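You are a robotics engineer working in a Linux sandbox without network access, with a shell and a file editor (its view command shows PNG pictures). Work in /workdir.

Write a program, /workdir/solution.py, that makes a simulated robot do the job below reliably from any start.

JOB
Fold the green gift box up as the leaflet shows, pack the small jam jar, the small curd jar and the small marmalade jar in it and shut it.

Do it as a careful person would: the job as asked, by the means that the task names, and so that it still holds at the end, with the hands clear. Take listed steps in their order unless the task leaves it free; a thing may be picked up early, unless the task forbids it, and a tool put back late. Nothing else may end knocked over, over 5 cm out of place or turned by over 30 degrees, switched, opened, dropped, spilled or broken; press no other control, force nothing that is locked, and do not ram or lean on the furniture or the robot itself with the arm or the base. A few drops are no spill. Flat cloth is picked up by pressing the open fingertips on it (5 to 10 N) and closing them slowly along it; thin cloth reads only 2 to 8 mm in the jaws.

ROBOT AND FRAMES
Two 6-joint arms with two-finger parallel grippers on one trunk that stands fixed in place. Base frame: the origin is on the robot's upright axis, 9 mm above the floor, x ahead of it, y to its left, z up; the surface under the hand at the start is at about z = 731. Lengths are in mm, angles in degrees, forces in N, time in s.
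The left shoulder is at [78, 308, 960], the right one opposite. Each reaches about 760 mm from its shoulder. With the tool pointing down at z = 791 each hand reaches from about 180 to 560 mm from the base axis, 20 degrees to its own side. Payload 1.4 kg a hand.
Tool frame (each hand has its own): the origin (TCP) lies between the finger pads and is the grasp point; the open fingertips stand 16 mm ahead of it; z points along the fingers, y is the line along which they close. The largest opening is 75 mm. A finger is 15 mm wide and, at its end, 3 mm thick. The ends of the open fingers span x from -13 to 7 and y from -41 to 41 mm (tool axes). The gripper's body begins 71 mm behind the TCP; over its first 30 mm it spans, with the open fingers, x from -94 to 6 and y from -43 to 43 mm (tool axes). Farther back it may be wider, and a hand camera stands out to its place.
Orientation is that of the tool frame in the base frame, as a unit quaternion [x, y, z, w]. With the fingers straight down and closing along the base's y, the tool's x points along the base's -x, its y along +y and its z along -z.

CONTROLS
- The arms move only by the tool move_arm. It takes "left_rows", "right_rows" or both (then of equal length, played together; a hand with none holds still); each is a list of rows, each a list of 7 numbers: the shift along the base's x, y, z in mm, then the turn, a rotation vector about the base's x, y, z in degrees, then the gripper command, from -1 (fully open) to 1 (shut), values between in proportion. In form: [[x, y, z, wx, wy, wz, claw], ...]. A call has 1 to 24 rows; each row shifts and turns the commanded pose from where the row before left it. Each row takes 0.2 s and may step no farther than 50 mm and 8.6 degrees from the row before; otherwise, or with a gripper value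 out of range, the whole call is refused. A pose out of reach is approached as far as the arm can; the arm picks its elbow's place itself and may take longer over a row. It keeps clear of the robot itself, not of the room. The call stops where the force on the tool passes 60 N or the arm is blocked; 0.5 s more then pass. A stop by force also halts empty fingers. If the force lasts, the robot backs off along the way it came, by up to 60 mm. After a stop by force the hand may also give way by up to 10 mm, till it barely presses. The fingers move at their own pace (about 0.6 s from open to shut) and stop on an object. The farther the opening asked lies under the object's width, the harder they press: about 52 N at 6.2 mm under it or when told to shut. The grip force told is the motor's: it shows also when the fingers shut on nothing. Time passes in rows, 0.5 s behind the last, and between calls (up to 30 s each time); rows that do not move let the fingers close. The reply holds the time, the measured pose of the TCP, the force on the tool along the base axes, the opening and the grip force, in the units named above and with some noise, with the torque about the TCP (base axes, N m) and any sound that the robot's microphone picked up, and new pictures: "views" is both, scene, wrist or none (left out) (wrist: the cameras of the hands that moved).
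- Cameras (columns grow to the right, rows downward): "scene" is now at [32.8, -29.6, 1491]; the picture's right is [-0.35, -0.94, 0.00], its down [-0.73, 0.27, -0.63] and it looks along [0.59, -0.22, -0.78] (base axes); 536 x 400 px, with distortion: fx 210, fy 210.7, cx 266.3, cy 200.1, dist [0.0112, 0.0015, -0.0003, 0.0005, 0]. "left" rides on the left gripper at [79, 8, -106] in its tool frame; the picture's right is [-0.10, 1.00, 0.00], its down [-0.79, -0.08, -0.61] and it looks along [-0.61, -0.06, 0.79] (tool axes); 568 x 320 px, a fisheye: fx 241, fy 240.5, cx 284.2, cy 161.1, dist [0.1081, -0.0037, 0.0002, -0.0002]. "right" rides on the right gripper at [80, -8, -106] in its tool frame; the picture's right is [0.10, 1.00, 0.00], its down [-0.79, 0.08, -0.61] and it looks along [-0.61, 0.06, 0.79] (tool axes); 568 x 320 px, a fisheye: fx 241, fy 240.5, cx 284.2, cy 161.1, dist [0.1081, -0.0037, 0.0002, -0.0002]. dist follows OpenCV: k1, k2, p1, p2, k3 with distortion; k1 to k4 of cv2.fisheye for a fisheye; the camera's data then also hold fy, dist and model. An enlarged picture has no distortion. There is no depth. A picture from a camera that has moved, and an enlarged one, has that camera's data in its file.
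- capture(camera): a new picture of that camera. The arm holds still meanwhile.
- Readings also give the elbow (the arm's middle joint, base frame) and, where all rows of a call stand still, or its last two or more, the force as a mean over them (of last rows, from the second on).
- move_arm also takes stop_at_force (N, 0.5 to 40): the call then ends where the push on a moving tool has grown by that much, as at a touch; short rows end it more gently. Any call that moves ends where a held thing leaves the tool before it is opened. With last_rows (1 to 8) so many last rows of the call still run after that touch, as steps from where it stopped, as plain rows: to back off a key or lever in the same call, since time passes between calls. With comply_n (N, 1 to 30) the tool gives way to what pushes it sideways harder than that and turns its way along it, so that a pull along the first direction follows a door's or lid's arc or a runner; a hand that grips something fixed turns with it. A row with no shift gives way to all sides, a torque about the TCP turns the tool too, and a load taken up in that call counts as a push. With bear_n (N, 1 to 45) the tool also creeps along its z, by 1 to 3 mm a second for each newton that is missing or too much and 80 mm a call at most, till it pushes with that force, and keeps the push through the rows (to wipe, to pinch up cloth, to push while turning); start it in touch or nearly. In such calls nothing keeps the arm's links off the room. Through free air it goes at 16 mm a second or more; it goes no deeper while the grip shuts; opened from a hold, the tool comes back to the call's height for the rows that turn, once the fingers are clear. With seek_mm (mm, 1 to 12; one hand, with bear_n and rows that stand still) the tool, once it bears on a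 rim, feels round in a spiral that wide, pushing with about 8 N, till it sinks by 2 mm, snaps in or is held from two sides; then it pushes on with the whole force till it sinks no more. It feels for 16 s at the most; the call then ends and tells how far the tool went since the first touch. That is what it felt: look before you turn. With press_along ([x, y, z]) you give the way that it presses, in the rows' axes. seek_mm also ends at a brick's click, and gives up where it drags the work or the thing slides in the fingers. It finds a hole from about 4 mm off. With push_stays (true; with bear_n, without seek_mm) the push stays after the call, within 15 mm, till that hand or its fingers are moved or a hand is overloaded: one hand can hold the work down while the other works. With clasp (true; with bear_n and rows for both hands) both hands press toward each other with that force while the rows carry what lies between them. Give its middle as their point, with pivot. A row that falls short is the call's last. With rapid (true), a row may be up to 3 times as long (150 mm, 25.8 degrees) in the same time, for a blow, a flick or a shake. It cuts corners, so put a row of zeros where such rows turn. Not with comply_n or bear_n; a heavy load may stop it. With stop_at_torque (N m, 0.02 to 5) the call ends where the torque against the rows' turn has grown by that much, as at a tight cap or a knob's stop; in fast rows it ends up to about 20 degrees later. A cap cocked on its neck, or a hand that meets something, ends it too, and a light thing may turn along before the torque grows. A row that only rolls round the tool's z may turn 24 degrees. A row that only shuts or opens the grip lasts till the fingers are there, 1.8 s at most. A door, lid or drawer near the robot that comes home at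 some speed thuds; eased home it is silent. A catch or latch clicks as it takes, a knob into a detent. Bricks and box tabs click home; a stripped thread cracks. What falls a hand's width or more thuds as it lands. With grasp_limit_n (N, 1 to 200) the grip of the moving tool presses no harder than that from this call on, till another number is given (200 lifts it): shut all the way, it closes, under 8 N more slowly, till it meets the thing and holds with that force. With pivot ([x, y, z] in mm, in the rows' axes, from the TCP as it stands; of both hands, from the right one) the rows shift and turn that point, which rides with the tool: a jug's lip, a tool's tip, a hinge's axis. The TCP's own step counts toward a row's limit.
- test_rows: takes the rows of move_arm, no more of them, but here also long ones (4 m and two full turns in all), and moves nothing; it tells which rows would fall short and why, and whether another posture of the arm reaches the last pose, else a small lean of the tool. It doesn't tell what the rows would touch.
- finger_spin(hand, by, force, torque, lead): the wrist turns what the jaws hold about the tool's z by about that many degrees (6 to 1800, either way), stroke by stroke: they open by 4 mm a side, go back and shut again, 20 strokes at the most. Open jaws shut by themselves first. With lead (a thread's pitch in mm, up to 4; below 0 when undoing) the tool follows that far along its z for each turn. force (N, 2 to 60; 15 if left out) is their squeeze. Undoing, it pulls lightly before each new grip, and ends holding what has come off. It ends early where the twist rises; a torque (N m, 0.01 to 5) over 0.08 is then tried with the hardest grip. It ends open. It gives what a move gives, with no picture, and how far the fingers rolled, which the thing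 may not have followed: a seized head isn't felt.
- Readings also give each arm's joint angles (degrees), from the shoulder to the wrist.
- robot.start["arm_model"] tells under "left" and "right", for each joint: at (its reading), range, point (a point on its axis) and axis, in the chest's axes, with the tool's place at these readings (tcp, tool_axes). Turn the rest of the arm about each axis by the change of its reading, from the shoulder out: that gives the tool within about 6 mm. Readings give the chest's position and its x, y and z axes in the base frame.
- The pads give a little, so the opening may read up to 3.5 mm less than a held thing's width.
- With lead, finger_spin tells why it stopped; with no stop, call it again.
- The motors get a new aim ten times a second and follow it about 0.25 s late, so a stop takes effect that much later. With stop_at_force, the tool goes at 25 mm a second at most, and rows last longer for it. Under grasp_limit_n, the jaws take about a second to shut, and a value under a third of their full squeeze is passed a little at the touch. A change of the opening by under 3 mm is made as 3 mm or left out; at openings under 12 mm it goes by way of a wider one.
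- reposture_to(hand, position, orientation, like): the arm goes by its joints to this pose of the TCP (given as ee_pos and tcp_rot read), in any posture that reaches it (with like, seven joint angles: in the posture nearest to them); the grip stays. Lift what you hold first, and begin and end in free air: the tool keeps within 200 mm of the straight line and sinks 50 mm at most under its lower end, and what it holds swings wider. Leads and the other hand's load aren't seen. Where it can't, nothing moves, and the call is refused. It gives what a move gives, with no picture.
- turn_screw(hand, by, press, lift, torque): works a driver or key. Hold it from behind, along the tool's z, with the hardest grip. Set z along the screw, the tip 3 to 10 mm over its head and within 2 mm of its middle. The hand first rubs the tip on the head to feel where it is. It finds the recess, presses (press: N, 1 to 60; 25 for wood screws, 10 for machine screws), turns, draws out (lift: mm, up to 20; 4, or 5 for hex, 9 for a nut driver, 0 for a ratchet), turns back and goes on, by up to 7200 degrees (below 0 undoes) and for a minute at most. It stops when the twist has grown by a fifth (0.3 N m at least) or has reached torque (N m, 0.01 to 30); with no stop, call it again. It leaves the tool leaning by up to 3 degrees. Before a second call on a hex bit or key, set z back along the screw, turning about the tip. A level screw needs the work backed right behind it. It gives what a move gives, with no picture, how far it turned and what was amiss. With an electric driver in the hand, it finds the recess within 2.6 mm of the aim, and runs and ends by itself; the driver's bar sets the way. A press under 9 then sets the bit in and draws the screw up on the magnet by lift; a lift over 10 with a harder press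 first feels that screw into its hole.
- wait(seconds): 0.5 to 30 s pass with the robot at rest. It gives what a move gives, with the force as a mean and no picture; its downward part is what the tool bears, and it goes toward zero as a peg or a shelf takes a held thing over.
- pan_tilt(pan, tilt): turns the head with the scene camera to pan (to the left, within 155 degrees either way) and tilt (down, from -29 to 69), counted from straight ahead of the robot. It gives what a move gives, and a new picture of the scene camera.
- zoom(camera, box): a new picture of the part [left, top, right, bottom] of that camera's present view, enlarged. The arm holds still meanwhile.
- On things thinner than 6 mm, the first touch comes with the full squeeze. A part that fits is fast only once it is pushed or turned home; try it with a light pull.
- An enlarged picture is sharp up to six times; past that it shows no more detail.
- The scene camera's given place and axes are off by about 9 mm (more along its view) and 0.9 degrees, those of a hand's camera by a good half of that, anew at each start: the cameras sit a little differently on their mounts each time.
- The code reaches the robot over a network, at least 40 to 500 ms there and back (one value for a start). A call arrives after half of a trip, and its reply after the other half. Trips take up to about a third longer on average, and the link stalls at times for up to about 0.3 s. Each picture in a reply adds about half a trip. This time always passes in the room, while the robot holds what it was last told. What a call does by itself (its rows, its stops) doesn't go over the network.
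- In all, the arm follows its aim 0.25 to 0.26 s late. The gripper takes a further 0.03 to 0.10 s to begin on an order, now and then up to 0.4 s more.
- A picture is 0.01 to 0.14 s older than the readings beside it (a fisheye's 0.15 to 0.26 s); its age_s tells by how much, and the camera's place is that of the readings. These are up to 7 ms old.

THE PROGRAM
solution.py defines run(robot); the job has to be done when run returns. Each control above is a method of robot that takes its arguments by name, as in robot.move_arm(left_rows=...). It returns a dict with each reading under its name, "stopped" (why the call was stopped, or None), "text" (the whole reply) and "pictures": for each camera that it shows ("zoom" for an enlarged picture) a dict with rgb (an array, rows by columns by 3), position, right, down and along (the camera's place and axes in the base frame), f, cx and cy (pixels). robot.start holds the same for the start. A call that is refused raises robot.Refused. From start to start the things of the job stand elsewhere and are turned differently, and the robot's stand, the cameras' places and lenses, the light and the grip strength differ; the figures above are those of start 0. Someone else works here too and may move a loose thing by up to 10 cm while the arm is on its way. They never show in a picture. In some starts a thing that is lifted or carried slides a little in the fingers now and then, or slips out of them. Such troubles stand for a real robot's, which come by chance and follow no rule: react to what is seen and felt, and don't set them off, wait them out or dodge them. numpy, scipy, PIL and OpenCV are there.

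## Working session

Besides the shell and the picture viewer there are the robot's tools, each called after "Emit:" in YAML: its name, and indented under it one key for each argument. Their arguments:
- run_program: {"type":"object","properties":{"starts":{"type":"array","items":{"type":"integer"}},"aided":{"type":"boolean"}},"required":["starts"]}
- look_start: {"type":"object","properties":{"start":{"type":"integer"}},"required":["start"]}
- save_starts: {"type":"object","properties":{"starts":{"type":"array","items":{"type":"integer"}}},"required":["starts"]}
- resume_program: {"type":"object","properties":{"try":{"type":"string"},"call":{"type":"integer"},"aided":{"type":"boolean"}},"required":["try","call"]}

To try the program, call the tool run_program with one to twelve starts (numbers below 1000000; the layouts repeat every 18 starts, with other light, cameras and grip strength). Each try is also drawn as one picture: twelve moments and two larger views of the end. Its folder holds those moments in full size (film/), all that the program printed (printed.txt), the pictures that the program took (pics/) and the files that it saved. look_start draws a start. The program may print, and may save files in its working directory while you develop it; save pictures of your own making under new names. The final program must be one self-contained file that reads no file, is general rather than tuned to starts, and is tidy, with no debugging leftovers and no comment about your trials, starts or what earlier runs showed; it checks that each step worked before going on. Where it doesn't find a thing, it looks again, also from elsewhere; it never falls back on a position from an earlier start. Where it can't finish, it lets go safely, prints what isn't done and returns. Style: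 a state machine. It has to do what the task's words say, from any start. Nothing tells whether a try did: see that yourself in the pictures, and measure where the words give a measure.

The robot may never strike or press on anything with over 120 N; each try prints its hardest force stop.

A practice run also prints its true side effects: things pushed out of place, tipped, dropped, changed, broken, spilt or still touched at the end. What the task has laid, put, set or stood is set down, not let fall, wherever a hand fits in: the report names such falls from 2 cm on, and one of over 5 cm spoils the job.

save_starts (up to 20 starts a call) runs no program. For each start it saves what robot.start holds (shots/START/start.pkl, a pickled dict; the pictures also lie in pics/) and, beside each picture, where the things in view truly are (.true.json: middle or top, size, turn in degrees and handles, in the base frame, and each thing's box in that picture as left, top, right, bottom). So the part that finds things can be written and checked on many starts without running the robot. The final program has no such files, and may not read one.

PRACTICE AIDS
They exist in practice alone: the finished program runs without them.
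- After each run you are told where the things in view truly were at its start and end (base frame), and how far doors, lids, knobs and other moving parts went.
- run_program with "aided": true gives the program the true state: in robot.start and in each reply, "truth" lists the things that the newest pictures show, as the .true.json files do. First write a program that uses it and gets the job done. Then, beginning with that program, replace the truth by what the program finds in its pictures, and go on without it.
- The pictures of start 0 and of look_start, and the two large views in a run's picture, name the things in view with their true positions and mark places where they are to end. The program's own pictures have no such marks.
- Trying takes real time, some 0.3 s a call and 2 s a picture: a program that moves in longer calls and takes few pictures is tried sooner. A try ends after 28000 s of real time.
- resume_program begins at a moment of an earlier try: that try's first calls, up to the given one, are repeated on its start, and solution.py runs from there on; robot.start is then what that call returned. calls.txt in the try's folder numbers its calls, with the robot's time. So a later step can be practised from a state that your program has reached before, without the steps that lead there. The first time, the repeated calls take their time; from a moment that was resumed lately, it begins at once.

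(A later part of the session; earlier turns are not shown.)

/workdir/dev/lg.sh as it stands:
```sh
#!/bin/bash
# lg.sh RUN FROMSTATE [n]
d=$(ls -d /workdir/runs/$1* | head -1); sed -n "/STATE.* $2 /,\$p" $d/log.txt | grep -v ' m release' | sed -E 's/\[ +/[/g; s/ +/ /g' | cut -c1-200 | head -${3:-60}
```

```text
truly, parts that move: green gift box right front ear turns from 90 (shut) to 0 (open) degrees: -0 at the start, -73.9 to 172 on the way, 89.4 at the end; green gift box right outer wall turns from 90 (shut) to 0 (open) degrees: -0 at the start, -0.1 to 90.4 on the way, 89.6 at the end; green gift box right wall top turns from 90 (shut) to 0 (open) degrees: -0 at the start, -0.1 to 93.6 on the way, 93.4 at the end; green gift box right inner wall turns from 90 (shut) to 0 (open) degrees: -0 at the start, -0 to 111.8 on the way, 86 at the end; green gift box front wall turns from 90 (shut) to 0 (open) degrees: 0 at the start, 0 to 160.5 on the way, 89.2 at the end; green gift box right back ear turns from 90 (shut) to 0 (open) degrees: 0 at the start, -75.2 to 169.2 on the way, 89.5 at the end; green gift box back wall turns from 90 (shut) to 0 (open) degrees: -0 at the start, -0 to 160.9 on the way, 91.2 at the end; green gift box left front ear turns from 90 (shut) to 0 (open) degrees: -0 at the start, -73.9 to 172 on the way, 89.5 at the end

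start 94: the program ran to its end; ended at 1181 s after 580 calls; force stops 0; side effects: none; picture: runs/143_start94/film.png
truly, at the start (base frame, mm): green gift box middle [460.0, -85.0, 741.0], turned -88.0 degrees; small jam jar middle [441.0, 240.0, 760.0], turned -112.0 degrees; green gift box inside top [464.0, -85.0, 743.0], turned -88.0 degrees; small curd jar middle [686.0, 20.0, 760.0], turned 138.0 degrees; small marmalade jar middle [667.0, -355.0, 760.0], turned 85.0 degrees; green gift box left front ear middle [376.0, 25.0, 741.0], turned to 0.0 degrees (shut 90.0, open 0.0); green gift box left wall top middle [456.0, 75.0, 741.0], turned to -0.0 degrees (shut 90.0, open 0.0); green gift box left inner wall middle [455.0, 109.0, 741.0], turned to -0.0 degrees (shut 90.0, open 0.0); green gift box left outer wall middle [457.0, 40.0, 741.0], turned to 0.0 degrees (shut 90.0, open 0.0); green gift box front wall middle [378.0, -87.0, 741.0], turned to 0.0 degrees (shut 90.0, open 0.0); green gift box right front ear middle [382.0, -200.0, 741.0], turned to 0.0 degrees (shut 90.0, open 0.0); green gift box left back ear middle [539.0, 29.0, 741.0], turned to 0.0 degrees (shut 90.0, open 0.0); green gift box right outer wall middle [464.0, -210.0, 741.0], turned to 0.0 degrees (shut 90.0, open 0.0); green gift box right wall top middle [465.0, -245.0, 741.0], turned to -0.0 degrees (shut 90.0, open 0.0); green gift box right inner wall middle [466.0, -279.0, 741.0], turned to -0.0 degrees (shut 90.0, open 0.0); green gift box back wall middle [544.0, -83.0, 741.0], turned to -0.0 degrees (shut 90.0, open 0.0)
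truly, at the end (base frame, mm): green gift box middle [397.0, -1.0, 741.0], turned -92.0 degrees; small jam jar middle [400.0, 50.0, 763.0], turned 165.0 degrees; green gift box inside top [401.0, -1.0, 743.0], turned -92.0 degrees; small curd jar middle [389.0, -1.0, 763.0], turned 70.0 degrees; small marmalade jar middle [398.0, -49.0, 763.0], turned 178.0 degrees; green gift box right wall top middle [393.0, -91.0, 804.0], turned to 93.2 degrees (shut 90.0, open 0.0); green gift box right front ear middle [364.0, -90.0, 772.0], turned to 89.4 degrees (shut 90.0, open 0.0); green gift box right outer wall middle [393.0, -95.0, 773.0], turned to 89.6 degrees (shut 90.0, open 0.0); green gift box left wall top middle [401.0, 89.0, 804.0], turned to 93.1 degrees (shut 90.0, open 0.0); green gift box right inner wall middle [394.0, -87.0, 773.0], turned to 86.2 degrees (shut 90.0, open 0.0); green gift box left front ear middle [371.0, 90.0, 772.0], turned to 89.4 degrees (shut 90.0, open 0.0); green gift box right lid wing middle [395.0, -83.0, 779.0], turned to 89.0 degrees (shut 90.0, open 0.0); green gift box left outer wall middle [401.0, 92.0, 773.0], turned to 89.6 degrees (shut 90.0, open 0.0); green gift box left inner wall middle [401.0, 85.0, 773.0], turned to 86.2 degrees (shut 90.0, open 0.0); green gift box left lid wing middle [402.0, 81.0, 779.0], turned to 89.0 degrees (shut 90.0, open 0.0)
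truly, parts that move: green gift box left front ear turns from 90 (shut) to 0 (open) degrees: 0 at the start, -73.7 to 171.9 on the way, 89.4 at the end; green gift box left wall top turns from 90 (shut) to 0 (open) degrees: -0 at the start, -0 to 93.3 on the way, 93.1 at the end; green gift box left inner wall turns from 90 (shut) to 0 (open) degrees: -0 at the start, -0 to 110.4 on the way, 86.2 at the end; green gift box left outer wall turns from 90 (shut) to 0 (open) degrees: 0 at the start, 0 to 90.4 on the way, 89.6 at the end; green gift box front wall turns from 90 (shut) to 0 (open) degrees: 0 at the start, 0 to 160.4 on the way, 89.2 at the end; green gift box right front ear turns from 90 (shut) to 0 (open) degrees: 0 at the start, -73.7 to 172 on the way, 89.4 at the end; green gift box left back ear turns from 90 (shut) to 0 (open) degrees: 0 at the start, -52.4 to 158.9 on the way, 89.5 at the end; green gift box right outer wall turns from 90 (shut) to 0 (open) degrees: 0 at the start, 0 to 90.4 on the way, 89.6 at the end

start 95: the program ran to its end; ended at 1612 s after 864 calls; force stops 0; side effects: none; picture: runs/143_start95/film.png
truly, at the start (base frame, mm): green gift box middle [425.0, 128.0, 737.0], turned 39.0 degrees; small jam jar middle [357.0, 434.0, 755.0], turned 6.0 degrees; green gift box inside top [422.0, 131.0, 738.0], turned 39.0 degrees; small curd jar middle [539.0, 411.0, 755.0], turned 66.0 degrees; small marmalade jar middle [448.0, -106.0, 755.0], turned -112.0 degrees; green gift box left inner wall middle [274.0, 7.0, 737.0], turned to -0.0 degrees (shut 90.0, open 0.0); green gift box left wall top middle [300.0, 28.0, 737.0], turned to -0.0 degrees (shut 90.0, open 0.0); green gift box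 left outer wall middle [327.0, 50.0, 737.0], turned to -0.0 degrees (shut 90.0, open 0.0); green gift box left front ear middle [388.0, -6.0, 737.0], turned to -0.0 degrees (shut 90.0, open 0.0); green gift box left back ear middle [286.0, 121.0, 737.0], turned to 0.0 degrees (shut 90.0, open 0.0); green gift box lid middle [321.0, 256.0, 737.0], turned to -0.0 degrees (shut 90.0, open 0.0); green gift box tuck flap middle [273.0, 317.0, 737.0], turned to -0.0 degrees (shut 90.0, open 0.0); green gift box left lid wing middle [240.0, 190.0, 737.0], turned to 0.0 degrees (shut 90.0, open 0.0); green gift box back wall middle [372.0, 193.0, 737.0], turned to -0.0 degrees (shut 90.0, open 0.0); green gift box right lid wing middle [403.0, 322.0, 737.0], turned to 0.0 degrees (shut 90.0, open 0.0); green gift box front wall middle [477.0, 64.0, 737.0], turned to 0.0 degrees (shut 90.0, open 0.0)
truly, at the end (base frame, mm): green gift box middle [414.0, -4.0, 737.0], turned -94.0 degrees; small jam jar middle [357.0, 434.0, 755.0], turned 6.0 degrees; green gift box inside top [418.0, -4.0, 738.0], turned -94.0 degrees; small curd jar middle [539.0, 411.0, 755.0], turned 66.0 degrees; small marmalade jar middle [627.0, -271.0, 755.0], turned -136.0 degrees; green gift box right front ear middle [377.0, -92.0, 768.0], turned to 89.9 degrees (shut 90.0, open 0.0); green gift box left inner wall middle [422.0, 103.0, 808.0], turned to 70.8 degrees (shut 90.0, open 0.0); green gift box front wall middle [361.0, 0.0, 768.0], turned to 86.8 degrees (shut 90.0, open 0.0); green gift box right wall top middle [404.0, -152.0, 774.0], turned to 1.0 degrees (shut 90.0, open 0.0); green gift box right inner wall middle [402.0, -180.0, 794.0], turned to 1.1 degrees (shut 90.0, open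 0.0); green gift box right back ear middle [443.0, -100.0, 771.0], turned to 80.1 degrees (shut 90.0, open 0.0); green gift box right outer wall middle [406.0, -123.0, 754.0], turned to 33.9 degrees (shut 90.0, open 0.0); green gift box right lid wing middle [502.0, -116.0, 836.0], turned to 0.1 degrees (shut 90.0, open 0.0); green gift box left lid wing middle [518.0, 94.0, 836.0], turned to -1.3 degrees (shut 90.0, open 0.0); green gift box left wall top middle [423.0, 129.0, 790.0], turned to 27.1 degrees (shut 90.0, open 0.0); green gift box lid middle [510.0, -11.0, 836.0], turned to -29.9 degrees (shut 90.0, open 0.0)
truly, parts that move: green gift box left inner wall turns from 90 (shut) to 0 (open) degrees: -0 at the start, -0 to 119.8 on the way, 70.8 at the end; green gift box left wall top turns from 90 (shut) to 0 (open) degrees: -0 at the start, -0 to 72.3 on the way, 27.1 at the end; green gift box left outer wall turns from 90 (shut) to 0 (open) degrees: -0 at the start, -0.5 to 90.4 on the way, 51.7 at the end; green gift box left front ear turns from 90 (shut) to 0 (open) degrees: -0 at the start, -77.9 to 171.8 on the way, 89.7 at the end; green gift box left back ear turns from 90 (shut) to 0 (open) degrees: 0 at the start, -31.3 to 155.6 on the way, 80.9 at the end; green gift box lid turns from 90 (shut) to 0 (open) degrees: -0 at the start, -57.8 to 6.3 on the way, -29.9 at the end; green gift box tuck flap turns from 90 (shut) to 0 (open) degrees: -0 at the start, -0 to 37.3 on the way, 10.4 at the end; green gift box left lid wing turns from 90 (shut) to 0 (open) degrees: 0 at the start, -3.7 to 0.1 on the way, -1.3 at the end
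Trying to lift the blank's edges off the table: the front panel stands at 5 degrees.
Trying to lift the blank's edges off the table: the front panel stands at 6 degrees.
Trying to lift the blank's edges off the table: the front panel stands at 10 degrees.
Trying to roll the left side wall in: the back panel stands at 79 degrees.
Trying to roll the left side wall in: the left outer panel stands at 52 degrees.
Trying to roll the left side wall in: the left outer panel stands at 53 degrees.
Trying to roll the left side wall in: the left outer panel stands at 53 degrees.

start 96: the program ran to its end; ended at 1186 s after 590 calls; force stops 0; side effects: none; picture: runs/143_start96/film.png
truly, at the start (base frame, mm): green gift box middle [460.0, -132.0, 741.0], turned -88.0 degrees; small jam jar middle [658.0, 65.0, 760.0], turned -49.0 degrees; green gift box inside top [464.0, -132.0, 743.0], turned -88.0 degrees; small curd jar middle [429.0, 149.0, 760.0], turned -6.0 degrees; small marmalade jar middle [346.0, -348.0, 760.0], turned -61.0 degrees; green gift box right front ear middle [382.0, -248.0, 741.0], turned to -0.0 degrees (shut 90.0, open 0.0); green gift box front wall middle [377.0, -136.0, 741.0], turned to 0.0 degrees (shut 90.0, open 0.0); green gift box right outer wall middle [464.0, -257.0, 741.0], turned to -0.0 degrees (shut 90.0, open 0.0); green gift box right wall top middle [466.0, -292.0, 741.0], turned to -0.0 degrees (shut 90.0, open 0.0); green gift box right inner wall middle [467.0, -326.0, 741.0], turned to -0.0 degrees (shut 90.0, open 0.0); green gift box right back ear middle [545.0, -242.0, 741.0], turned to 0.0 degrees (shut 90.0, open 0.0); green gift box left front ear middle [374.0, -23.0, 741.0], turned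 to -0.0 degrees (shut 90.0, open 0.0); green gift box back wall middle [543.0, -129.0, 741.0], turned to -0.0 degrees (shut 90.0, open 0.0); green gift box left outer wall middle [455.0, -8.0, 741.0], turned to -0.0 degrees (shut 90.0, open 0.0); green gift box right lid wing middle [628.0, -231.0, 741.0], turned to 0.0 degrees (shut 90.0, open 0.0); green gift box left wall top middle [453.0, 27.0, 741.0], turned to -0.0 degrees (shut 90.0, open 0.0)
truly, at the end (base frame, mm): green gift box middle [404.0, 6.0, 741.0], turned -94.0 degrees; small jam jar middle [411.0, 55.0, 763.0], turned -129.0 degrees; green gift box inside top [408.0, 6.0, 743.0], turned -94.0 degrees; small curd jar middle [395.0, 8.0, 763.0], turned -80.0 degrees; green gift box left wall top middle [410.0, 96.0, 804.0], turned to 94.3 degrees (shut 90.0, open 0.0); green gift box right wall top middle [398.0, -84.0, 804.0], turned to 93.9 degrees (shut 90.0, open 0.0); green gift box left front ear middle [381.0, 98.0, 772.0], turned to 89.4 degrees (shut 90.0, open 0.0); green gift box right front ear middle [368.0, -82.0, 772.0], turned to 89.4 degrees (shut 90.0, open 0.0); green gift box left outer wall middle [410.0, 99.0, 773.0], turned to 89.6 degrees (shut 90.0, open 0.0); green gift box right outer wall middle [397.0, -87.0, 773.0], turned to 89.6 degrees (shut 90.0, open 0.0); green gift box left inner wall middle [410.0, 92.0, 773.0], turned to 85.0 degrees (shut 90.0, open 0.0); green gift box right inner wall middle [398.0, -80.0, 773.0], turned to 85.5 degrees (shut 90.0, open 0.0); green gift box left lid wing middle [411.0, 88.0, 779.0], turned to 89.0 degrees (shut 90.0, open 0.0); green gift box right lid wing middle [400.0, -76.0, 779.0], turned to 89.0 degrees (shut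 90.0, open 0.0)
truly, parts that move: green gift box right front ear turns from 90 (shut) to 0 (open) degrees: -0 at the start, -74.7 to 172 on the way, 89.4 at the end; green gift box front wall turns from 90 (shut) to 0 (open) degrees: 0 at the start, 0 to 160.6 on the way, 89.2 at the end; green gift box right outer wall turns from 90 (shut) to 0 (open) degrees: -0 at the start, -0 to 90.4 on the way, 89.6 at the end; green gift box right wall top turns from 90 (shut) to 0 (open) degrees: -0 at the start, -0 to 99.3 on the way, 93.9 at the end; green gift box right inner wall turns from 90 (shut) to 0 (open) degrees: -0 at the start, -0 to 110.5 on the way, 85.5 at the end; green gift box right back ear turns from 90 (shut) to 0 (open) degrees: 0 at the start, -50.9 to 168.4 on the way, 89.4 at the end; green gift box left front ear turns from 90 (shut) to 0 (open) degrees: -0 at the start, -74.7 to 171.9 on the way, 89.4 at the end; green gift box back wall turns from 90 (shut) to 0 (open) degrees: -0 at the start, -0.1 to 153.8 on the way, 91.2 at the end
Trying to pack the jars: the left hand holds no jar.

start 97: the program ran to its end; ended at 154 s after 107 calls; force stops 0; side effects: preserves box left side is still touched; picture: runs/143_start97/film.png
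truly, at the start (base frame, mm): green gift box middle [508.0, 75.0, 745.0], turned 138.0 degrees; small jam jar middle [387.0, 382.0, 764.0], turned -139.0 degrees; green gift box inside top [505.0, 72.0, 747.0], turned 138.0 degrees; small curd jar middle [610.0, 376.0, 764.0], turned -162.0 degrees; small marmalade jar middle [662.0, -124.0, 764.0], turned -164.0 degrees; green gift box right lid wing middle [320.0, 22.0, 745.0], turned to 0.0 degrees (shut 90.0, open 0.0); green gift box right inner wall middle [363.0, 204.0, 745.0], turned to -0.0 degrees (shut 90.0, open 0.0); green gift box right wall top middle [388.0, 182.0, 745.0], turned to -0.0 degrees (shut 90.0, open 0.0); green gift box tuck flap middle [347.0, -106.0, 745.0], turned to -0.0 degrees (shut 90.0, open 0.0); green gift box lid middle [398.0, -48.0, 745.0], turned to -0.0 degrees (shut 90.0, open 0.0); green gift box right back ear middle [369.0, 89.0, 745.0], turned to 0.0 degrees (shut 90.0, open 0.0); green gift box right outer wall middle [414.0, 158.0, 745.0], turned to -0.0 degrees (shut 90.0, open 0.0); green gift box right front ear middle [478.0, 211.0, 745.0], turned to -0.0 degrees (shut 90.0, open 0.0); green gift box back wall middle [452.0, 13.0, 745.0], turned to -0.0 degrees (shut 90.0, open 0.0); green gift box left lid wing middle [477.0, -117.0, 745.0], turned to 0.0 degrees (shut 90.0, open 0.0); green gift box front wall middle [563.0, 137.0, 745.0], turned to 0.0 degrees (shut 90.0, open 0.0)
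truly, at the end (base frame, mm): green gift box middle [253.0, -63.0, 89.0], turned 21.0 degrees; small jam jar middle [391.0, 443.0, 764.0], turned -140.0 degrees; green gift box inside top [254.0, -67.0, 86.0], turned 21.0 degrees; small curd jar middle [610.0, 376.0, 764.0], turned -162.0 degrees; small marmalade jar middle [650.0, -253.0, 764.0], turned -176.0 degrees
truly, parts that move: green gift box right lid wing turns from 90 (shut) to 0 (open) degrees: 0 at the start, 0 to 0 on the way, 0 at the end; green gift box right inner wall turns from 90 (shut) to 0 (open) degrees: -0 at the start, -0 to -0 on the way, -0 at the end; green gift box right wall top turns from 90 (shut) to 0 (open) degrees: -0 at the start, -0 to -0 on the way, -0 at the end; green gift box tuck flap turns from 90 (shut) to 0 (open) degrees: -0 at the start, -0 to -0 on the way, 0 at the end; green gift box lid turns from 90 (shut) to 0 (open) degrees: -0 at the start, -0 to -0 on the way, 0 at the end; green gift box right back ear turns from 90 (shut) to 0 (open) degrees: 0 at the start, 0 to 0 on the way, 0 at the end; green gift box right outer wall turns from 90 (shut) to 0 (open) degrees: -0 at the start, -0.3 to -0 on the way, -0.3 at the end; green gift box right front ear turns from 90 (shut) to 0 (open) degrees: -0 at the start, -0 to -0 on the way, 0 at the end
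Trying to slide the blank within reach: the box doesn't look as it should.
Trying to find the box again: the box isn't in view.
Trying to find the box again: the box isn't in view.
Trying to find the box again: the box isn't in view.
Trying to find the box again: the box isn't in view.

start 98: the program ran to its end; ended at 1267 s after 578 calls; force stops 0; side effects: none; picture: runs/143_start98/film.png
truly, at the start (base frame, mm): green gift box middle [406.0, -49.0, 736.0], turned -120.0 degrees; small jam jar middle [627.0, 232.0, 754.0], turned -98.0 degrees; green gift box inside top [409.0, -51.0, 737.0], turned -120.0 degrees; small curd jar middle [550.0, 155.0, 754.0], turned 148.0 degrees; small marmalade jar middle [455.0, -306.0, 754.0], turned -94.0 degrees; green gift box right outer wall middle [344.0, -157.0, 736.0], turned to -0.0 degrees (shut 90.0, open 0.0); green gift box right wall top middle [327.0, -187.0, 736.0], turned to -0.0 degrees (shut 90.0, open 0.0); green gift box right back ear middle [421.0, -187.0, 736.0], turned to 0.0 degrees (shut 90.0, open 0.0); green gift box right inner wall middle [310.0, -217.0, 736.0], turned to -0.0 degrees (shut 90.0, open 0.0); green gift box right front ear middle [279.0, -106.0, 736.0], turned to -0.0 degrees (shut 90.0, open 0.0); green gift box right lid wing middle [497.0, -221.0, 736.0], turned to 0.0 degrees (shut 90.0, open 0.0); green gift box back wall middle [478.0, -90.0, 736.0], turned to -0.0 degrees (shut 90.0, open 0.0); green gift box front wall middle [334.0, -8.0, 736.0], turned to 0.0 degrees (shut 90.0, open 0.0); green gift box lid middle [549.0, -130.0, 736.0], turned to -0.0 degrees (shut 90.0, open 0.0); green gift box left back ear middle [533.0, 9.0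, 736.0], turned to 0.0 degrees (shut 90.0, open 0.0); green gift box tuck flap middle [616.0, -169.0, 736.0], turned to -0.0 degrees (shut 90.0, open 0.0)
truly, at the end (base frame, mm): green gift box middle [398.0, 5.0, 736.0], turned -100.0 degrees; small jam jar middle [391.0, 9.0, 757.0], turned 169.0 degrees; small curd jar middle [409.0, 58.0, 757.0], turned 67.0 degrees; green gift box left wall top middle [413.0, 94.0, 798.0], turned to 93.8 degrees (shut 90.0, open 0.0); green gift box left front ear middle [384.0, 98.0, 766.0], turned to 89.4 degrees (shut 90.0, open 0.0); green gift box right wall top middle [383.0, -84.0, 799.0], turned to 93.5 degrees (shut 90.0, open 0.0); green gift box left outer wall middle [414.0, 97.0, 767.0], turned to 89.6 degrees (shut 90.0, open 0.0); green gift box left inner wall middle [413.0, 90.0, 768.0], turned to 85.5 degrees (shut 90.0, open 0.0); green gift box left lid wing middle [414.0, 86.0, 773.0], turned to 89.0 degrees (shut 90.0, open 0.0); green gift box right outer wall middle [383.0, -87.0, 767.0], turned to 89.6 degrees (shut 90.0, open 0.0); green gift box right front ear middle [354.0, -79.0, 766.0], turned to 89.4 degrees (shut 90.0, open 0.0); green gift box right inner wall middle [384.0, -80.0, 768.0], turned to 85.8 degrees (shut 90.0, open 0.0); green gift box right lid wing middle [386.0, -77.0, 773.0], turned to 89.0 degrees (shut 90.0, open 0.0)
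truly, parts that move: green gift box right outer wall turns from 90 (shut) to 0 (open) degrees: -0 at the start, -0 to 90.4 on the way, 89.6 at the end; green gift box right wall top turns from 90 (shut) to 0 (open) degrees: -0 at the start, -0 to 97.2 on the way, 93.5 at the end; green gift box right back ear turns from 90 (shut) to 0 (open) degrees: 0 at the start, -54.2 to 169.9 on the way, 89.5 at the end; green gift box right inner wall turns from 90 (shut) to 0 (open) degrees: -0 at the start, -0 to 111 on the way, 85.8 at the end; green gift box right front ear turns from 90 (shut) to 0 (open) degrees: -0 at the start, -54.6 to 172 on the way, 89.4 at the end; green gift box right lid wing turns from 90 (shut) to 0 (open) degrees: 0 at the start, 0 to 145.5 on the way, 89 at the end; green gift box back wall turns from 90 (shut) to 0 (open) degrees: -0 at the start, -0 to 155 on the way, 91.2 at the end; green gift box front wall turns from 90 (shut) to 0 (open) degrees: 0 at the start, 0 to 155.1 on the way, 89.2 at the end

start 99: the program ran to its end; ended at 760 s after 359 calls; force stops 0; side effects: none; picture: runs/143_start99/film.png
truly, at the start (base frame, mm): green gift box middle [476.0, -100.0, 748.0], turned -149.0 degrees; small jam jar middle [593.0, 214.0, 766.0], turned -138.0 degrees; green gift box inside top [478.0, -104.0, 749.0], turned -149.0 degrees; small curd jar middle [416.0, 123.0, 766.0], turned -156.0 degrees; small marmalade jar middle [462.0, -362.0, 766.0], turned 13.0 degrees; green gift box right inner wall middle [310.0, -200.0, 748.0], turned to -0.0 degrees (shut 90.0, open 0.0); green gift box right wall top middle [339.0, -183.0, 748.0], turned to -0.0 degrees (shut 90.0, open 0.0); green gift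 box right outer wall middle [369.0, -165.0, 748.0], turned to -0.0 degrees (shut 90.0, open 0.0); green gift box right front ear middle [337.0, -88.0, 748.0], turned to -0.0 degrees (shut 90.0, open 0.0); green gift box right back ear middle [421.0, -228.0, 748.0], turned to 0.0 degrees (shut 90.0, open 0.0); green gift box front wall middle [433.0, -29.0, 748.0], turned to 0.0 degrees (shut 90.0, open 0.0); green gift box right lid wing middle [471.0, -295.0, 748.0], turned to 0.0 degrees (shut 90.0, open 0.0); green gift box back wall middle [519.0, -171.0, 748.0], turned to -0.0 degrees (shut 90.0, open 0.0); green gift box lid middle [561.0, -241.0, 748.0], turned to -0.0 degrees (shut 90.0, open 0.0); green gift box left front ear middle [530.0, 28.0, 748.0], turned to -0.0 degrees (shut 90.0, open 0.0); green gift box left outer wall middle [583.0, -36.0, 748.0], turned to -0.0 degrees (shut 90.0, open 0.0)
truly, at the end (base frame, mm): green gift box middle [506.0, 57.0, 787.0], turned -7.0 degrees; small jam jar middle [636.0, 308.0, 766.0], turned -128.0 degrees; green gift box inside top [507.0, 61.0, 785.0], turned -7.0 degrees; small curd jar middle [539.0, 387.0, 766.0], turned -120.0 degrees; small marmalade jar middle [342.0, -418.0, 766.0], turned -1.0 degrees; green gift box left inner wall middle [375.0, 139.0, 841.0], turned to 0.7 degrees (shut 90.0, open 0.0); green gift box left lid wing middle [418.0, 208.0, 760.0], turned to -1.1 degrees (shut 90.0, open 0.0); green gift box left wall top middle [377.0, 113.0, 820.0], turned to 29.5 degrees (shut 90.0, open 0.0)
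truly, parts that move: green gift box right inner wall turns from 90 (shut) to 0 (open) degrees: -0 at the start, -0.1 to 6.4 on the way, 1.2 at the end; green gift box right wall top turns from 90 (shut) to 0 (open) degrees: -0 at the start, -0.1 to 8.3 on the way, 2.3 at the end; green gift box right outer wall turns from 90 (shut) to 0 (open) degrees: -0 at the start, -0.2 to 80.3 on the way, 34.6 at the end; green gift box right front ear turns from 90 (shut) to 0 (open) degrees: -0 at the start, -72.8 to 172 on the way, 89 at the end; green gift box right back ear turns from 90 (shut) to 0 (open) degrees: 0 at the start, -66.1 to 170.7 on the way, 86.8 at the end; green gift box front wall turns from 90 (shut) to 0 (open) degrees: 0 at the start, -0.1 to 160.3 on the way, 77.2 at the end; green gift box right lid wing turns from 90 (shut) to 0 (open) degrees: 0 at the start, 0 to 0.5 on the way, 0.4 at the end; green gift box back wall turns from 90 (shut) to 0 (open) degrees: -0 at the start, -0.1 to 158.6 on the way, 73.7 at the end
Trying to roll the left side wall in: the box doesn't look as it should.
Trying to find the box again: the box doesn't look as it should.
Trying to find the box again: the box doesn't look as it should.
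Trying to find the box again: the box isn't in view.
Trying to find the box again: the box doesn't look as it should.

start 100: the program ran to its end; ended at 1351 s after 635 calls; force stops 0; side effects: none; picture: runs/143_start100/film.png
truly, at the start (base frame, mm): green gift box middle [378.0, 13.0, 750.0], turned -66.0 degrees; small jam jar middle [547.0, 221.0, 768.0], turned -179.0 degrees; green gift box inside top [381.0, 14.0, 751.0], turned -66.0 degrees; small curd jar middle [448.0, 307.0, 768.0], turned 30.0 degrees; small marmalade jar middle [609.0, -188.0, 768.0], turned 60.0 degrees; green gift box left inner wall middle [298.0, 189.0, 750.0], turned to -0.0 degrees (shut 90.0, open 0.0); green gift box left wall top middle [312.0, 158.0, 750.0], turned to -0.0 degrees (shut 90.0, open 0.0); green gift box left outer wall middle [326.0, 126.0, 750.0], turned to -0.0 degrees (shut 90.0, open 0.0); green gift box left back ear middle [406.0, 149.0, 750.0], turned to 0.0 degrees (shut 90.0, open 0.0); green gift box left front ear middle [257.0, 81.0, 750.0], turned to -0.0 degrees (shut 90.0, open 0.0); green gift box left lid wing middle [484.0, 176.0, 750.0], turned to 0.0 degrees (shut 90.0, open 0.0); green gift box back wall middle [454.0, 47.0, 750.0], turned to -0.0 degrees (shut 90.0, open 0.0); green gift box front wall middle [302.0, -22.0, 750.0], turned to 0.0 degrees (shut 90.0, open 0.0); green gift box lid middle [528.0, 80.0, 750.0], turned to -0.0 degrees (shut 90.0, open 0.0); green gift box right front ear middle [350.0, -124.0, 750.0], turned to -0.0 degrees (shut 90.0, open 0.0); green gift box right inner wall middle [458.0, -164.0, 750.0], turned to -0.0 degrees (shut 90.0, open 0.0)
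truly, at the end (base frame, mm): green gift box middle [385.0, 3.0, 750.0], turned -90.0 degrees; small jam jar middle [373.0, 3.0, 771.0], turned 101.0 degrees; green gift box inside top [389.0, 3.0, 751.0], turned -90.0 degrees; small curd jar middle [384.0, 54.0, 771.0], turned -60.0 degrees; small marmalade jar middle [383.0, -47.0, 771.0], turned 144.0 degrees; green gift box left wall top middle [385.0, 93.0, 812.0], turned to 94.1 degrees (shut 90.0, open 0.0); green gift box right wall top middle [385.0, -87.0, 812.0], turned to 94.0 degrees (shut 90.0, open 0.0); green gift box left front ear middle [356.0, 93.0, 780.0], turned to 89.4 degrees (shut 90.0, open 0.0); green gift box right front ear middle [356.0, -87.0, 780.0], turned to 89.4 degrees (shut 90.0, open 0.0); green gift box left outer wall middle [385.0, 97.0, 781.0], turned to 89.6 degrees (shut 90.0, open 0.0); green gift box right outer wall middle [385.0, -90.0, 781.0], turned to 89.6 degrees (shut 90.0, open 0.0); green gift box left inner wall middle [385.0, 89.0, 781.0], turned to 85.3 degrees (shut 90.0, open 0.0); green gift box left lid wing middle [387.0, 85.0, 787.0], turned to 89.0 degrees (shut 90.0, open 0.0); green gift box right inner wall middle [385.0, -83.0, 781.0], turned to 85.4 degrees (shut 90.0, open 0.0); green gift box right lid wing middle [386.0, -79.0, 787.0], turned to 89.0 degrees (shut 90.0, open 0.0)
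truly, parts that move: green gift box left inner wall turns from 90 (shut) to 0 (open) degrees: -0 at the start, -0 to 105.2 on the way, 85.3 at the end; green gift box left wall top turns from 90 (shut) to 0 (open) degrees: -0 at the start, -0 to 94.1 on the way, 94.1 at the end; green gift box left outer wall turns from 90 (shut) to 0 (open) degrees: -0 at the start, -0 to 90.4 on the way, 89.6 at the end; green gift box left back ear turns from 90 (shut) to 0 (open) degrees: 0 at the start, -78.4 to 160.3 on the way, 89.5 at the end; green gift box left front ear turns from 90 (shut) to 0 (open) degrees: -0 at the start, -78.1 to 172 on the way, 89.4 at the end; green gift box left lid wing turns from 90 (shut) to 0 (open) degrees: 0 at the start, -1.4 to 146.6 on the way, 89 at the end; green gift box back wall turns from 90 (shut) to 0 (open) degrees: -0 at the start, -0.1 to 161.5 on the way, 91.2 at the end; green gift box front wall turns from 90 (shut) to 0 (open) degrees: 0 at the start, 0 to 161.3 on the way, 89.2 at the end
Trying to pack the jars: the right hand holds no jar.
Trying to lower the lid with its wings inside: the left hand can't reach its place.

start 101: the program ran to its end; ended at 1366 s after 628 calls; force stops 0; side effects: none; picture: runs/143_start101/film.png
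truly, at the start (base frame, mm): green gift box middle [405.0, 220.0, 733.0], turned 92.0 degrees; small jam jar middle [177.0, 507.0, 751.0], turned -39.0 degrees; green gift box inside top [401.0, 220.0, 734.0], turned 92.0 degrees; small curd jar middle [273.0, 519.0, 751.0], turned 24.0 degrees; small marmalade jar middle [306.0, 60.0, 751.0], turned -60.0 degrees; green gift box left lid wing middle [244.0, 110.0, 733.0], turned to 0.0 degrees (shut 90.0, open 0.0); green gift box left back ear middle [327.0, 105.0, 733.0], turned to 0.0 degrees (shut 90.0, open 0.0); green gift box left inner wall middle [411.0, 26.0, 733.0], turned to -0.0 degrees (shut 90.0, open 0.0); green gift box left wall top middle [410.0, 60.0, 733.0], turned to -0.0 degrees (shut 90.0, open 0.0); green gift box left outer wall middle [409.0, 95.0, 733.0], turned to -0.0 degrees (shut 90.0, open 0.0); green gift box right lid wing middle [238.0, 320.0, 733.0], turned to 0.0 degrees (shut 90.0, open 0.0); green gift box lid middle [241.0, 215.0, 733.0], turned to -0.0 degrees (shut 90.0, open 0.0); green gift box back wall middle [322.0, 218.0, 733.0], turned to -0.0 degrees (shut 90.0, open 0.0); green gift box right back ear middle [321.0, 330.0, 733.0], turned to 0.0 degrees (shut 90.0, open 0.0); green gift box tuck flap middle [163.0, 213.0, 733.0], turned to -0.0 degrees (shut 90.0, open 0.0); green gift box left front ear middle [490.0, 110.0, 733.0], turned to -0.0 degrees (shut 90.0, open 0.0)
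truly, at the end (base frame, mm): green gift box middle [381.0, 4.0, 733.0], turned -112.0 degrees; small jam jar middle [366.0, 2.0, 754.0], turned 149.0 degrees; green gift box inside top [384.0, 3.0, 734.0], turned -112.0 degrees; small curd jar middle [365.0, -52.0, 754.0], turned -132.0 degrees; small marmalade jar middle [397.0, 46.0, 754.0], turned -121.0 degrees; green gift box right wall top middle [347.0, -80.0, 796.0], turned to 94.2 degrees (shut 90.0, open 0.0); green gift box right outer wall middle [346.0, -83.0, 765.0], turned to 89.6 degrees (shut 90.0, open 0.0); green gift box right inner wall middle [348.0, -76.0, 765.0], turned to 85.1 degrees (shut 90.0, open 0.0); green gift box right front ear middle [320.0, -69.0, 763.0], turned to 89.5 degrees (shut 90.0, open 0.0); green gift box right lid wing middle [362.0, -79.0, 836.0], turned to 85.8 degrees (shut 90.0, open 0.0); green gift box front wall middle [333.0, 23.0, 764.0], turned to 90.3 degrees (shut 90.0, open 0.0); green gift box back wall middle [428.0, -15.0, 765.0], turned to 90.6 degrees (shut 90.0, open 0.0); green gift box lid middle [413.0, -9.0, 843.0], turned to 17.4 degrees (shut 90.0, open 0.0); green gift box tuck flap middle [373.0, 7.0, 893.0], turned to 67.7 degrees (shut 90.0, open 0.0); green gift box left lid wing middle [424.0, 75.0, 836.0], turned to 89.3 degrees (shut 90.0, open 0.0); green gift box left inner wall middle [413.0, 84.0, 765.0], turned to 84.9 degrees (shut 90.0, open 0.0)
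truly, parts that move: green gift box left lid wing turns from 90 (shut) to 0 (open) degrees: 0 at the start, -1.4 to 150.3 on the way, 89.3 at the end; green gift box left back ear turns from 90 (shut) to 0 (open) degrees: 0 at the start, -74.2 to 159.8 on the way, 89.5 at the end; green gift box left inner wall turns from 90 (shut) to 0 (open) degrees: -0 at the start, -0 to 99.9 on the way, 84.9 at the end; green gift box left wall top turns from 90 (shut) to 0 (open) degrees: -0 at the start, -0.1 to 98.2 on the way, 94.4 at the end; green gift box left outer wall turns from 90 (shut) to 0 (open) degrees: -0 at the start, -0 to 90.4 on the way, 89.6 at the end; green gift box right lid wing turns from 90 (shut) to 0 (open) degrees: 0 at the start, 0 to 145 on the way, 85.8 at the end; green gift box lid turns from 90 (shut) to 0 (open) degrees: -0 at the start, -72.4 to 55.6 on the way, 17.4 at the end; green gift box back wall turns from 90 (shut) to 0 (open) degrees: -0 at the start, -0 to 160.4 on the way, 90.6 at the end
Trying to pack the jars: the left hand holds no jar.
Trying to lower the lid with its wings inside: the lid panel stands at 20 degrees.
Trying to find the box again: a move was stopped: out of reach.
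Trying to find the box again: the box isn't in view.
Trying to find the box again: the box isn't in view.
Trying to find the box again: a move was stopped: out of reach.

start 102: the program ran to its end; ended at 989 s after 459 calls; force stops 0; side effects: none; picture: runs/143_start102/film.png
truly, at the start (base frame, mm): green gift box middle [408.0, 139.0, 745.0], turned -102.0 degrees; small jam jar middle [386.0, 398.0, 763.0], turned 126.0 degrees; green gift box inside top [412.0, 138.0, 746.0], turned -102.0 degrees; small curd jar middle [572.0, 314.0, 763.0], turned 104.0 degrees; small marmalade jar middle [629.0, -123.0, 763.0], turned 110.0 degrees; green gift box left front ear middle [352.0, 266.0, 745.0], turned to -0.0 degrees (shut 90.0, open 0.0); green gift box right front ear middle [304.0, 46.0, 745.0], turned to -0.0 degrees (shut 90.0, open 0.0); green gift box right inner wall middle [367.0, -51.0, 745.0], turned to -0.0 degrees (shut 90.0, open 0.0); green gift box left wall top middle [441.0, 295.0, 745.0], turned to -0.0 degrees (shut 90.0, open 0.0); green gift box left outer wall middle [434.0, 261.0, 745.0], turned to -0.0 degrees (shut 90.0, open 0.0); green gift box right wall top middle [374.0, -18.0, 745.0], turned to -0.0 degrees (shut 90.0, open 0.0); green gift box left inner wall middle [448.0, 328.0, 745.0], turned to -0.0 degrees (shut 90.0, open 0.0); green gift box right outer wall middle [381.0, 16.0, 745.0], turned to -0.0 degrees (shut 90.0, open 0.0); green gift box front wall middle [327.0, 156.0, 745.0], turned to 0.0 degrees (shut 90.0, open 0.0); green gift box left back ear middle [511.0, 232.0, 745.0], turned to 0.0 degrees (shut 90.0, open 0.0); green gift box right back ear middle [464.0, 11.0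, 745.0], turned to 0.0 degrees (shut 90.0, open 0.0)
truly, at the end (base frame, mm): green gift box middle [533.0, 82.0, 787.0], turned -11.0 degrees; small jam jar middle [386.0, 398.0, 763.0], turned 126.0 degrees; green gift box inside top [533.0, 86.0, 785.0], turned -11.0 degrees; small curd jar middle [607.0, 338.0, 763.0], turned 107.0 degrees; small marmalade jar middle [651.0, -266.0, 763.0], turned 96.0 degrees; green gift box front wall middle [531.0, 76.0, 853.0], turned to 77.4 degrees (shut 90.0, open 0.0); green gift box left front ear middle [444.0, 108.0, 836.0], turned to 84.4 degrees (shut 90.0, open 0.0); green gift box left inner wall middle [408.0, 179.0, 834.0], turned to 0.3 degrees (shut 90.0, open 0.0); green gift box left wall top middle [409.0, 150.0, 816.0], turned to 27.8 degrees (shut 90.0, open 0.0); green gift box right front ear middle [622.0, 74.0, 836.0], turned to 90.1 degrees (shut 90.0, open 0.0); green gift box left outer wall middle [425.0, 124.0, 800.0], turned to 50.4 degrees (shut 90.0, open 0.0); green gift box left back ear middle [450.0, 147.0, 776.0], turned to 81.1 degrees (shut 90.0, open 0.0); green gift box right outer wall middle [653.0, 74.0, 797.0], turned to 33.2 degrees (shut 90.0, open 0.0); green gift box back wall middle [544.0, 139.0, 756.0], turned to 78.8 degrees (shut 90.0, open 0.0); green gift box right back ear middle [631.0, 112.0, 776.0], turned to 87.3 degrees (shut 90.0, open 0.0); green gift box right wall top middle [685.0, 84.0, 807.0], turned to 0.8 degrees (shut 90.0, open 0.0)
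truly, parts that move: green gift box left front ear turns from 90 (shut) to 0 (open) degrees: -0 at the start, -75.9 to 172 on the way, 84.4 at the end; green gift box right front ear turns from 90 (shut) to 0 (open) degrees: -0 at the start, -75.9 to 172 on the way, 90.1 at the end; green gift box right inner wall turns from 90 (shut) to 0 (open) degrees: -0 at the start, -0 to 6.4 on the way, 1.2 at the end; green gift box left wall top turns from 90 (shut) to 0 (open) degrees: -0 at the start, -5.6 to 62.6 on the way, 27.8 at the end; green gift box left outer wall turns from 90 (shut) to 0 (open) degrees: -0 at the start, -0 to 91.1 on the way, 50.4 at the end; green gift box right wall top turns from 90 (shut) to 0 (open) degrees: -0 at the start, -0 to 7.1 on the way, 0.8 at the end; green gift box left inner wall turns from 90 (shut) to 0 (open) degrees: -0 at the start, -5.6 to 6.7 on the way, 0.3 at the end; green gift box right outer wall turns from 90 (shut) to 0 (open) degrees: -0 at the start, -0 to 81.5 on the way, 33.2 at the end
Trying to roll the left side wall in: the box doesn't look as it should.
Trying to find the box again: the box doesn't look as it should.
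Trying to find the box again: the box doesn't look as it should.
Trying to turn the box to the front: the right hand can't reach its place.
Trying to find the box again: the box doesn't look as it should.
Trying to find the box again: the box doesn't look as it should.
Trying to turn the box to the front: the right hand can't reach its place.
Trying to find the box again: the box doesn't look as it should.
Trying to find the box again: the box doesn't look as it should.
Trying to turn the box to the front: the right hand can't reach its place.
Trying to find the box again: the box doesn't look as it should.
Trying to find the box again: the box doesn't look as it should.
Trying to turn the box to the front: the right hand can't reach its place.
```

```bash
cd /workdir; for s in 59 99 102; do echo "=== $s"; dev/lg.sh 143_start$s LEFT_ROLL 34 | cut -c1-180; done
```

```text
=== 59
STATE 396 LEFT_ROLL box 418 -4 -90 rfe=90 lt=5 front=85 rt=5 ri=2 rbe=89 ro=34 lo=36 lfe=89 lbe=79
 397 m finish_side R[189 -14 155] lag[1 -1 0] F[1 0 1] w30.5
 398 m pull_back_upright R[87 14 105] lag[3 1 -2] F[0 0 -1] w30.5
 399 look pull_back_upright r #77 288/351 err[-2.2 4.9] -0.6 front=85/85 back=67/69 rbe=89/89
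 400 m pull_back_upright R[92 39 40] lag[-1 -3 -2] F[0 0 -1] w30.5
 401 m pull_back_upright R[91 37 38] lag[-1 -1 1] F[-1 0 -1] w30.5
 402 m pull_back_upright R[91 36 37] lag[0 -1 1] F[0 0 0] w2.0
 403 m pull_back_upright R[85 14 20] lag[-3 8 7] F[1 -2 -13] w2.0
 404 m pull_back_upright R[91 22 31] lag[-1 3 1] F[0 1 -3] w2.2
 405 m let_go R[92 22 32] lag[-1 -1 -1] F[0 1 -2] w30.2
 406 m let_go R[93 1 122] lag[-2 -1 -2] F[0 0 1] w30.2
 407 look pull_back_upright r #78 299/403 err[-4. 2.4] -1.3 front=85/84 back=82/85 rbe=87/86
 408 m pinch_front R[44 -56 86] lag[1 0 -2] F[-1 0 -3] w36.1
 409 look pinch_front r #79 180/244 err[-3.9 6. ] -1.5 front=84/84
 410 m pinch_front R[45 -56 41] lag[0 -2 -1] F[-1 0 -3] w36.1
 411 m pinch_front R[45 -57 40] lag[0 -1 -1] F[-1 0 -2] w2.5
 412 m hold_front R[49 -63 36] lag[-4 9 4] F[1 1 -13] w2.5
 413 m roll_side L[-244 -3 128] lag[2 -3 0] F[0 0 0] w45.1
 414 m roll_side L[-190 -10 34] lag[-1 3 2] F[0 0 0] w39.2
 415 look roll_side l #81 136/260 err[2.6 5.5] -0.6 front=88/88 back=84/84 lo=30/14 lt=3/5 li=1/1
 416 m roll_side L[-81 -10 52] lag[4 8 7] F[4 1 -4] w51.0 R[47 -63 36] lag[-2 9 3] F[0 1 -13] w2.5
 417 look roll_side l #83 162/206 err[-0.9 3. ] -1.2 lo=81/80 lt=67/-3 li=14/-3
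 418 m roll_side L[-78 -5 41] lag[-2 8 -28] F[2 6 -21] w35.3 R[45 -60 36] lag[0 6 3] F[1 0 -12] w2.5
 419 m roll_side L[-80 -4 42] lag[-10 7 -29] F[1 6 -17] w35.0 R[46 -60 36] lag[-1 6 3] F[2 0 -12] w2.5
 420 m roll_side L[-112 -4 33] lag[22 7 -21] F[-3 4 -25] w35.3 R[47 -61 36] lag[-2 6 4] F[5 0 -12] w2.5
 421 m roll_side L[-112 -3 33] lag[18 6 -27] F[-6 5 -25] w35.6 R[47 -61 36] lag[-2 7 4] F[6 0 -12] w2.5
 422 m roll_side L[-100 -7 71] lag[10 10 19] F[0 -1 9] w33.6 R[50 -61 40] lag[-5 7 0] F[-2 1 -17] w2.5
 423 look require_rolled l #84 156/258 err[4.3 -0.3] -2.8 lbe=78/88 lo=94/86 lt=80/13 li=100/-5
 424 m let_go R[47 -64 42] lag[1 -1 -3] F[0 0 0] w30.5
 425 m let_go R[72 -65 129] lag[0 -1 -1] F[1 0 1] w30.5
 426 m roll_side R[191 -16 142] lag[-1 1 -2] F[0 0 -1] w30.5
 427 m lock_side L[-83 -1 74] lag[-2 1 0] F[0 1 -1] w33.3
 428 LOST require_rolled #88 [(1, 90), (1, 167), (1, 85), (3, 172)] box 517 37 -19 t17 lt=23 lo=74 li=-2 lfe=86 lbe=84 front=83 back=73 lid=-37 rfe=90 rbe=86
!! Trying to roll the left side wall in: the box doesn't look as it should.
=== 99
STATE 283 LEFT_ROLL box 415 1 -90 rfe=89 front=84 rt=2 rbe=87 ro=36 lo=36 lfe=89 lbe=81
 284 m finish_side R[189 -13 157] lag[1 -2 -2] F[0 1 0] w29.6
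 285 m pull_back_upright R[94 15 108] lag[-3 0 -5] F[0 0 -3] w32.4
 286 look pull_back_upright r #59 288/340 err[9.3 1.2] -0.2 front=84/84 back=68/70 rbe=91/87
 287 m pull_back_upright R[93 37 41] lag[-3 -2 -3] F[0 0 -2] w32.4
 288 m pull_back_upright R[90 38 39] lag[0 -3 -1] F[0 0 -2] w32.4
 289 m pull_back_upright R[89 36 37] lag[0 -1 1] F[0 0 -1] w32.4
 290 m pull_back_upright R[89 36 37] lag[0 -1 1] F[0 0 -1] w2.0
 291 m pull_back_upright R[89 17 26] lag[-8 5 2] F[0 1 -18] w2.0
 292 m pull_back_upright R[93 20 31] lag[-3 5 0] F[0 1 -4] w2.0
 293 m let_go R[93 19 31] lag[-1 1 0] F[0 0 0] w30.0
 294 m let_go R[94 -3 122] lag[-1 1 -2] F[0 0 0] w30.0
 295 look pull_back_upright r #60 272/376 err[6.6 1.3] -0.2 front=85/84 back=83 rbe=91/87
 296 m pinch_front R[46 -56 86] lag[-1 -1 -2] F[-1 0 -2] w36.0
 297 look pinch_front r #61 162/239 err[7.9 0.9] -0.2 front=83/84
 298 m pinch_front R[46 -58 42] lag[-1 0 -3] F[-2 0 -4] w36.0
 299 m pinch_front R[45 -57 41] lag[0 -2 -2] F[-1 0 -3] w2.4
 300 m hold_front R[48 -59 39] lag[-3 5 0] F[-1 1 -16] w2.4
 301 m roll_side L[-243 -4 127] lag[1 -1 2] F[0 0 0] w44.8
 302 m roll_side L[-191 -7 35] lag[0 0 1] F[1 1 -1] w41.6
 303 look roll_side l #63 174/303 err[9.3 1. ] 0.0 front=86/88 back=84/84 lo=31/13 lt=1/1 li=-0/1
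 304 m roll_side L[-82 -5 53] lag[4 2 5] F[2 0 -4] w50.4 R[48 -56 39] lag[-3 2 0] F[-2 0 -15] w2.4
 305 look roll_side l #65 188/236 err[6.8 -1. ] 0.2 lo=80/80 lt=67/-2 li=14/-3
 306 m roll_side L[-78 -1 42] lag[-2 4 -30] F[1 6 -21] w35.2 R[47 -54 39] lag[-2 0 0] F[-1 0 -14] w2.4
 307 m roll_side L[-80 0 43] lag[-10 3 -29] F[0 6 -16] w35.2 R[48 -54 39] lag[-3 -1 1] F[0 0 -14] w2.4
 308 m roll_side L[-112 -1 33] lag[22 4 -22] F[-4 4 -25] w35.2 R[49 -53 38] lag[-4 -1 1] F[3 0 -14] w2.4
 309 m roll_side L[-113 -1 33] lag[19 4 -28] F[-6 5 -25] w35.2 R[50 -53 38] lag[-5 -1 1] F[4 0 -14] w2.4
 310 m roll_side L[-104 -7 60] lag[14 10 30] F[2 -3 14] w33.6 R[47 -55 40] lag[-2 1 -1] F[0 1 -15] w2.4
 311 look require_rolled l #66 146/214 err[9.5 -3.5] -1.8 lbe=80/89 lo=89/89 lt=80/14 li=100/-4
 312 m let_go R[44 -56 44] lag[3 -1 -4] F[1 0 -1] w29.6
 313 m let_go R[73 -59 130] lag[-2 0 -1] F[0 0 0] w29.6
 314 m roll_side R[190 -16 144] lag[0 1 -4] F[0 0 -1] w29.6
 315 m lock_side L[-85 0 72] lag[0 0 2] F[0 0 0] w33.6
 316 LOST require_rolled #70 [(0, 110), (0, 173), (2, 108), (3, 179)] box 501 50 -14 t18 lt=24 lo=74 li=-2 lfe=85 lbe=84 front=78 back=75 lid=-36 rfe=89 rbe=87
=== 102
STATE 301 LEFT_ROLL box 417 4 -89 rfe=90 lt=3 front=86 rbe=89 ro=37 lo=37 lfe=90 lbe=81
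 302 m finish_side R[189 -15 155] lag[1 0 0] F[0 0 0] w29.6
 303 m pull_back_upright R[90 13 104] lag[0 2 -1] F[0 0 -1] w32.5
 304 look pull_back_upright r #63 382/416 err[-1.6 0.6] -0.6 front=85/86 back=69/70 rbe=89/89
 305 m pull_back_upright R[91 38 40] lag[0 -4 -2] F[0 0 -1] w32.5
 306 m pull_back_upright R[91 36 38] lag[0 -1 0] F[0 0 -1] w32.5
 307 m pull_back_upright R[91 35 38] lag[0 -1 0] F[0 0 -1] w2.0
 308 m pull_back_upright R[87 17 24] lag[-6 5 4] F[0 -1 -16] w2.0
 309 m pull_back_upright R[92 22 32] lag[-2 3 -1] F[0 0 -4] w2.0
 310 m let_go R[93 19 30] lag[-2 2 2] F[0 0 1] w30.2
 311 m let_go R[92 1 123] lag[0 -1 -1] F[0 0 1] w30.2
 312 look pull_back_upright r #64 319/428 err[-4.1 0.6] -0.9 front=87/86 back=83/85 rbe=87/87
 313 m pinch_front R[47 -55 84] lag[-2 0 0] F[-1 0 -2] w36.0
 314 look pinch_front r #65 203/249 err[-3.6 0.4] -1.0 front=86/86
 315 m pinch_front R[46 -56 39] lag[-1 0 0] F[-1 0 -2] w36.0
 316 m pinch_front R[46 -55 39] lag[-1 0 0] F[-1 0 -2] w2.6
 317 m hold_front R[47 -61 36] lag[-2 7 3] F[0 0 -13] w2.6
 318 m roll_side L[-243 -5 127] lag[1 0 1] F[0 0 0] w44.7
 319 m roll_side L[-191 -8 36] lag[0 1 0] F[0 0 0] w38.9
 320 look roll_side l #66 169/292 err[-2.3 1. ] -0.2 front=86/88 back=84/84 lo=32/14 lt=2/3 li=0/1
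 321 m roll_side L[-80 -10 52] lag[3 8 6] F[3 1 -4] w51.0 R[49 -56 37] lag[-4 2 3] F[-1 0 -13] w2.6
 322 look roll_side l #68 231/290 err[-2.1 0. ] -0.3 lo=84/84 lt=65/-6 li=13/-6
 323 m roll_side L[-79 -11 40] lag[-1 14 -28] F[2 6 -22] w35.1 R[49 -56 36] lag[-4 2 3] F[0 -1 -12] w2.6
 324 m roll_side L[-80 -10 41] lag[-10 13 -27] F[1 7 -17] w35.1 R[50 -56 36] lag[-5 1 3] F[0 0 -13] w2.6
 325 m roll_side L[-112 -10 31] lag[22 13 -19] F[-4 5 -25] w35.7 R[51 -55 36] lag[-6 1 4] F[3 -1 -13] w2.6
 326 m roll_side L[-112 -10 31] lag[18 13 -25] F[-6 6 -25] w35.7 R[52 -55 36] lag[-7 1 4] F[4 -1 -13] w2.6
 327 m roll_side L[-101 -10 73] lag[11 13 17] F[1 -1 8] w33.6 R[50 -55 40] lag[-5 1 -1] F[-1 0 -16] w2.6
 328 look require_rolled l #69 164/306 err[4.9 -1.9] -3.8 lo=87/88 lt=80/12 li=100/-5
 329 m let_go R[54 -61 42] lag[1 0 -2] F[0 0 0] w29.6
 330 m let_go R[76 -63 131] lag[2 -1 -2] F[0 0 1] w29.6
 331 m roll_side R[190 -16 140] lag[0 1 0] F[0 0 0] w29.6
 332 m lock_side L[-84 -1 74] lag[-1 1 0] F[0 0 -2] w33.6
 333 LOST require_rolled #73 [(2, 105), (3, 166), (3, 131), (5, 160)] box 520 62 -17 t15 lt=24 lo=74 lfe=86 li=-2 lbe=85 front=81 back=78 lid=-37 rfe=90 rbe=87
!! Trying to roll the left side wall in: the box doesn't look as it should.
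```

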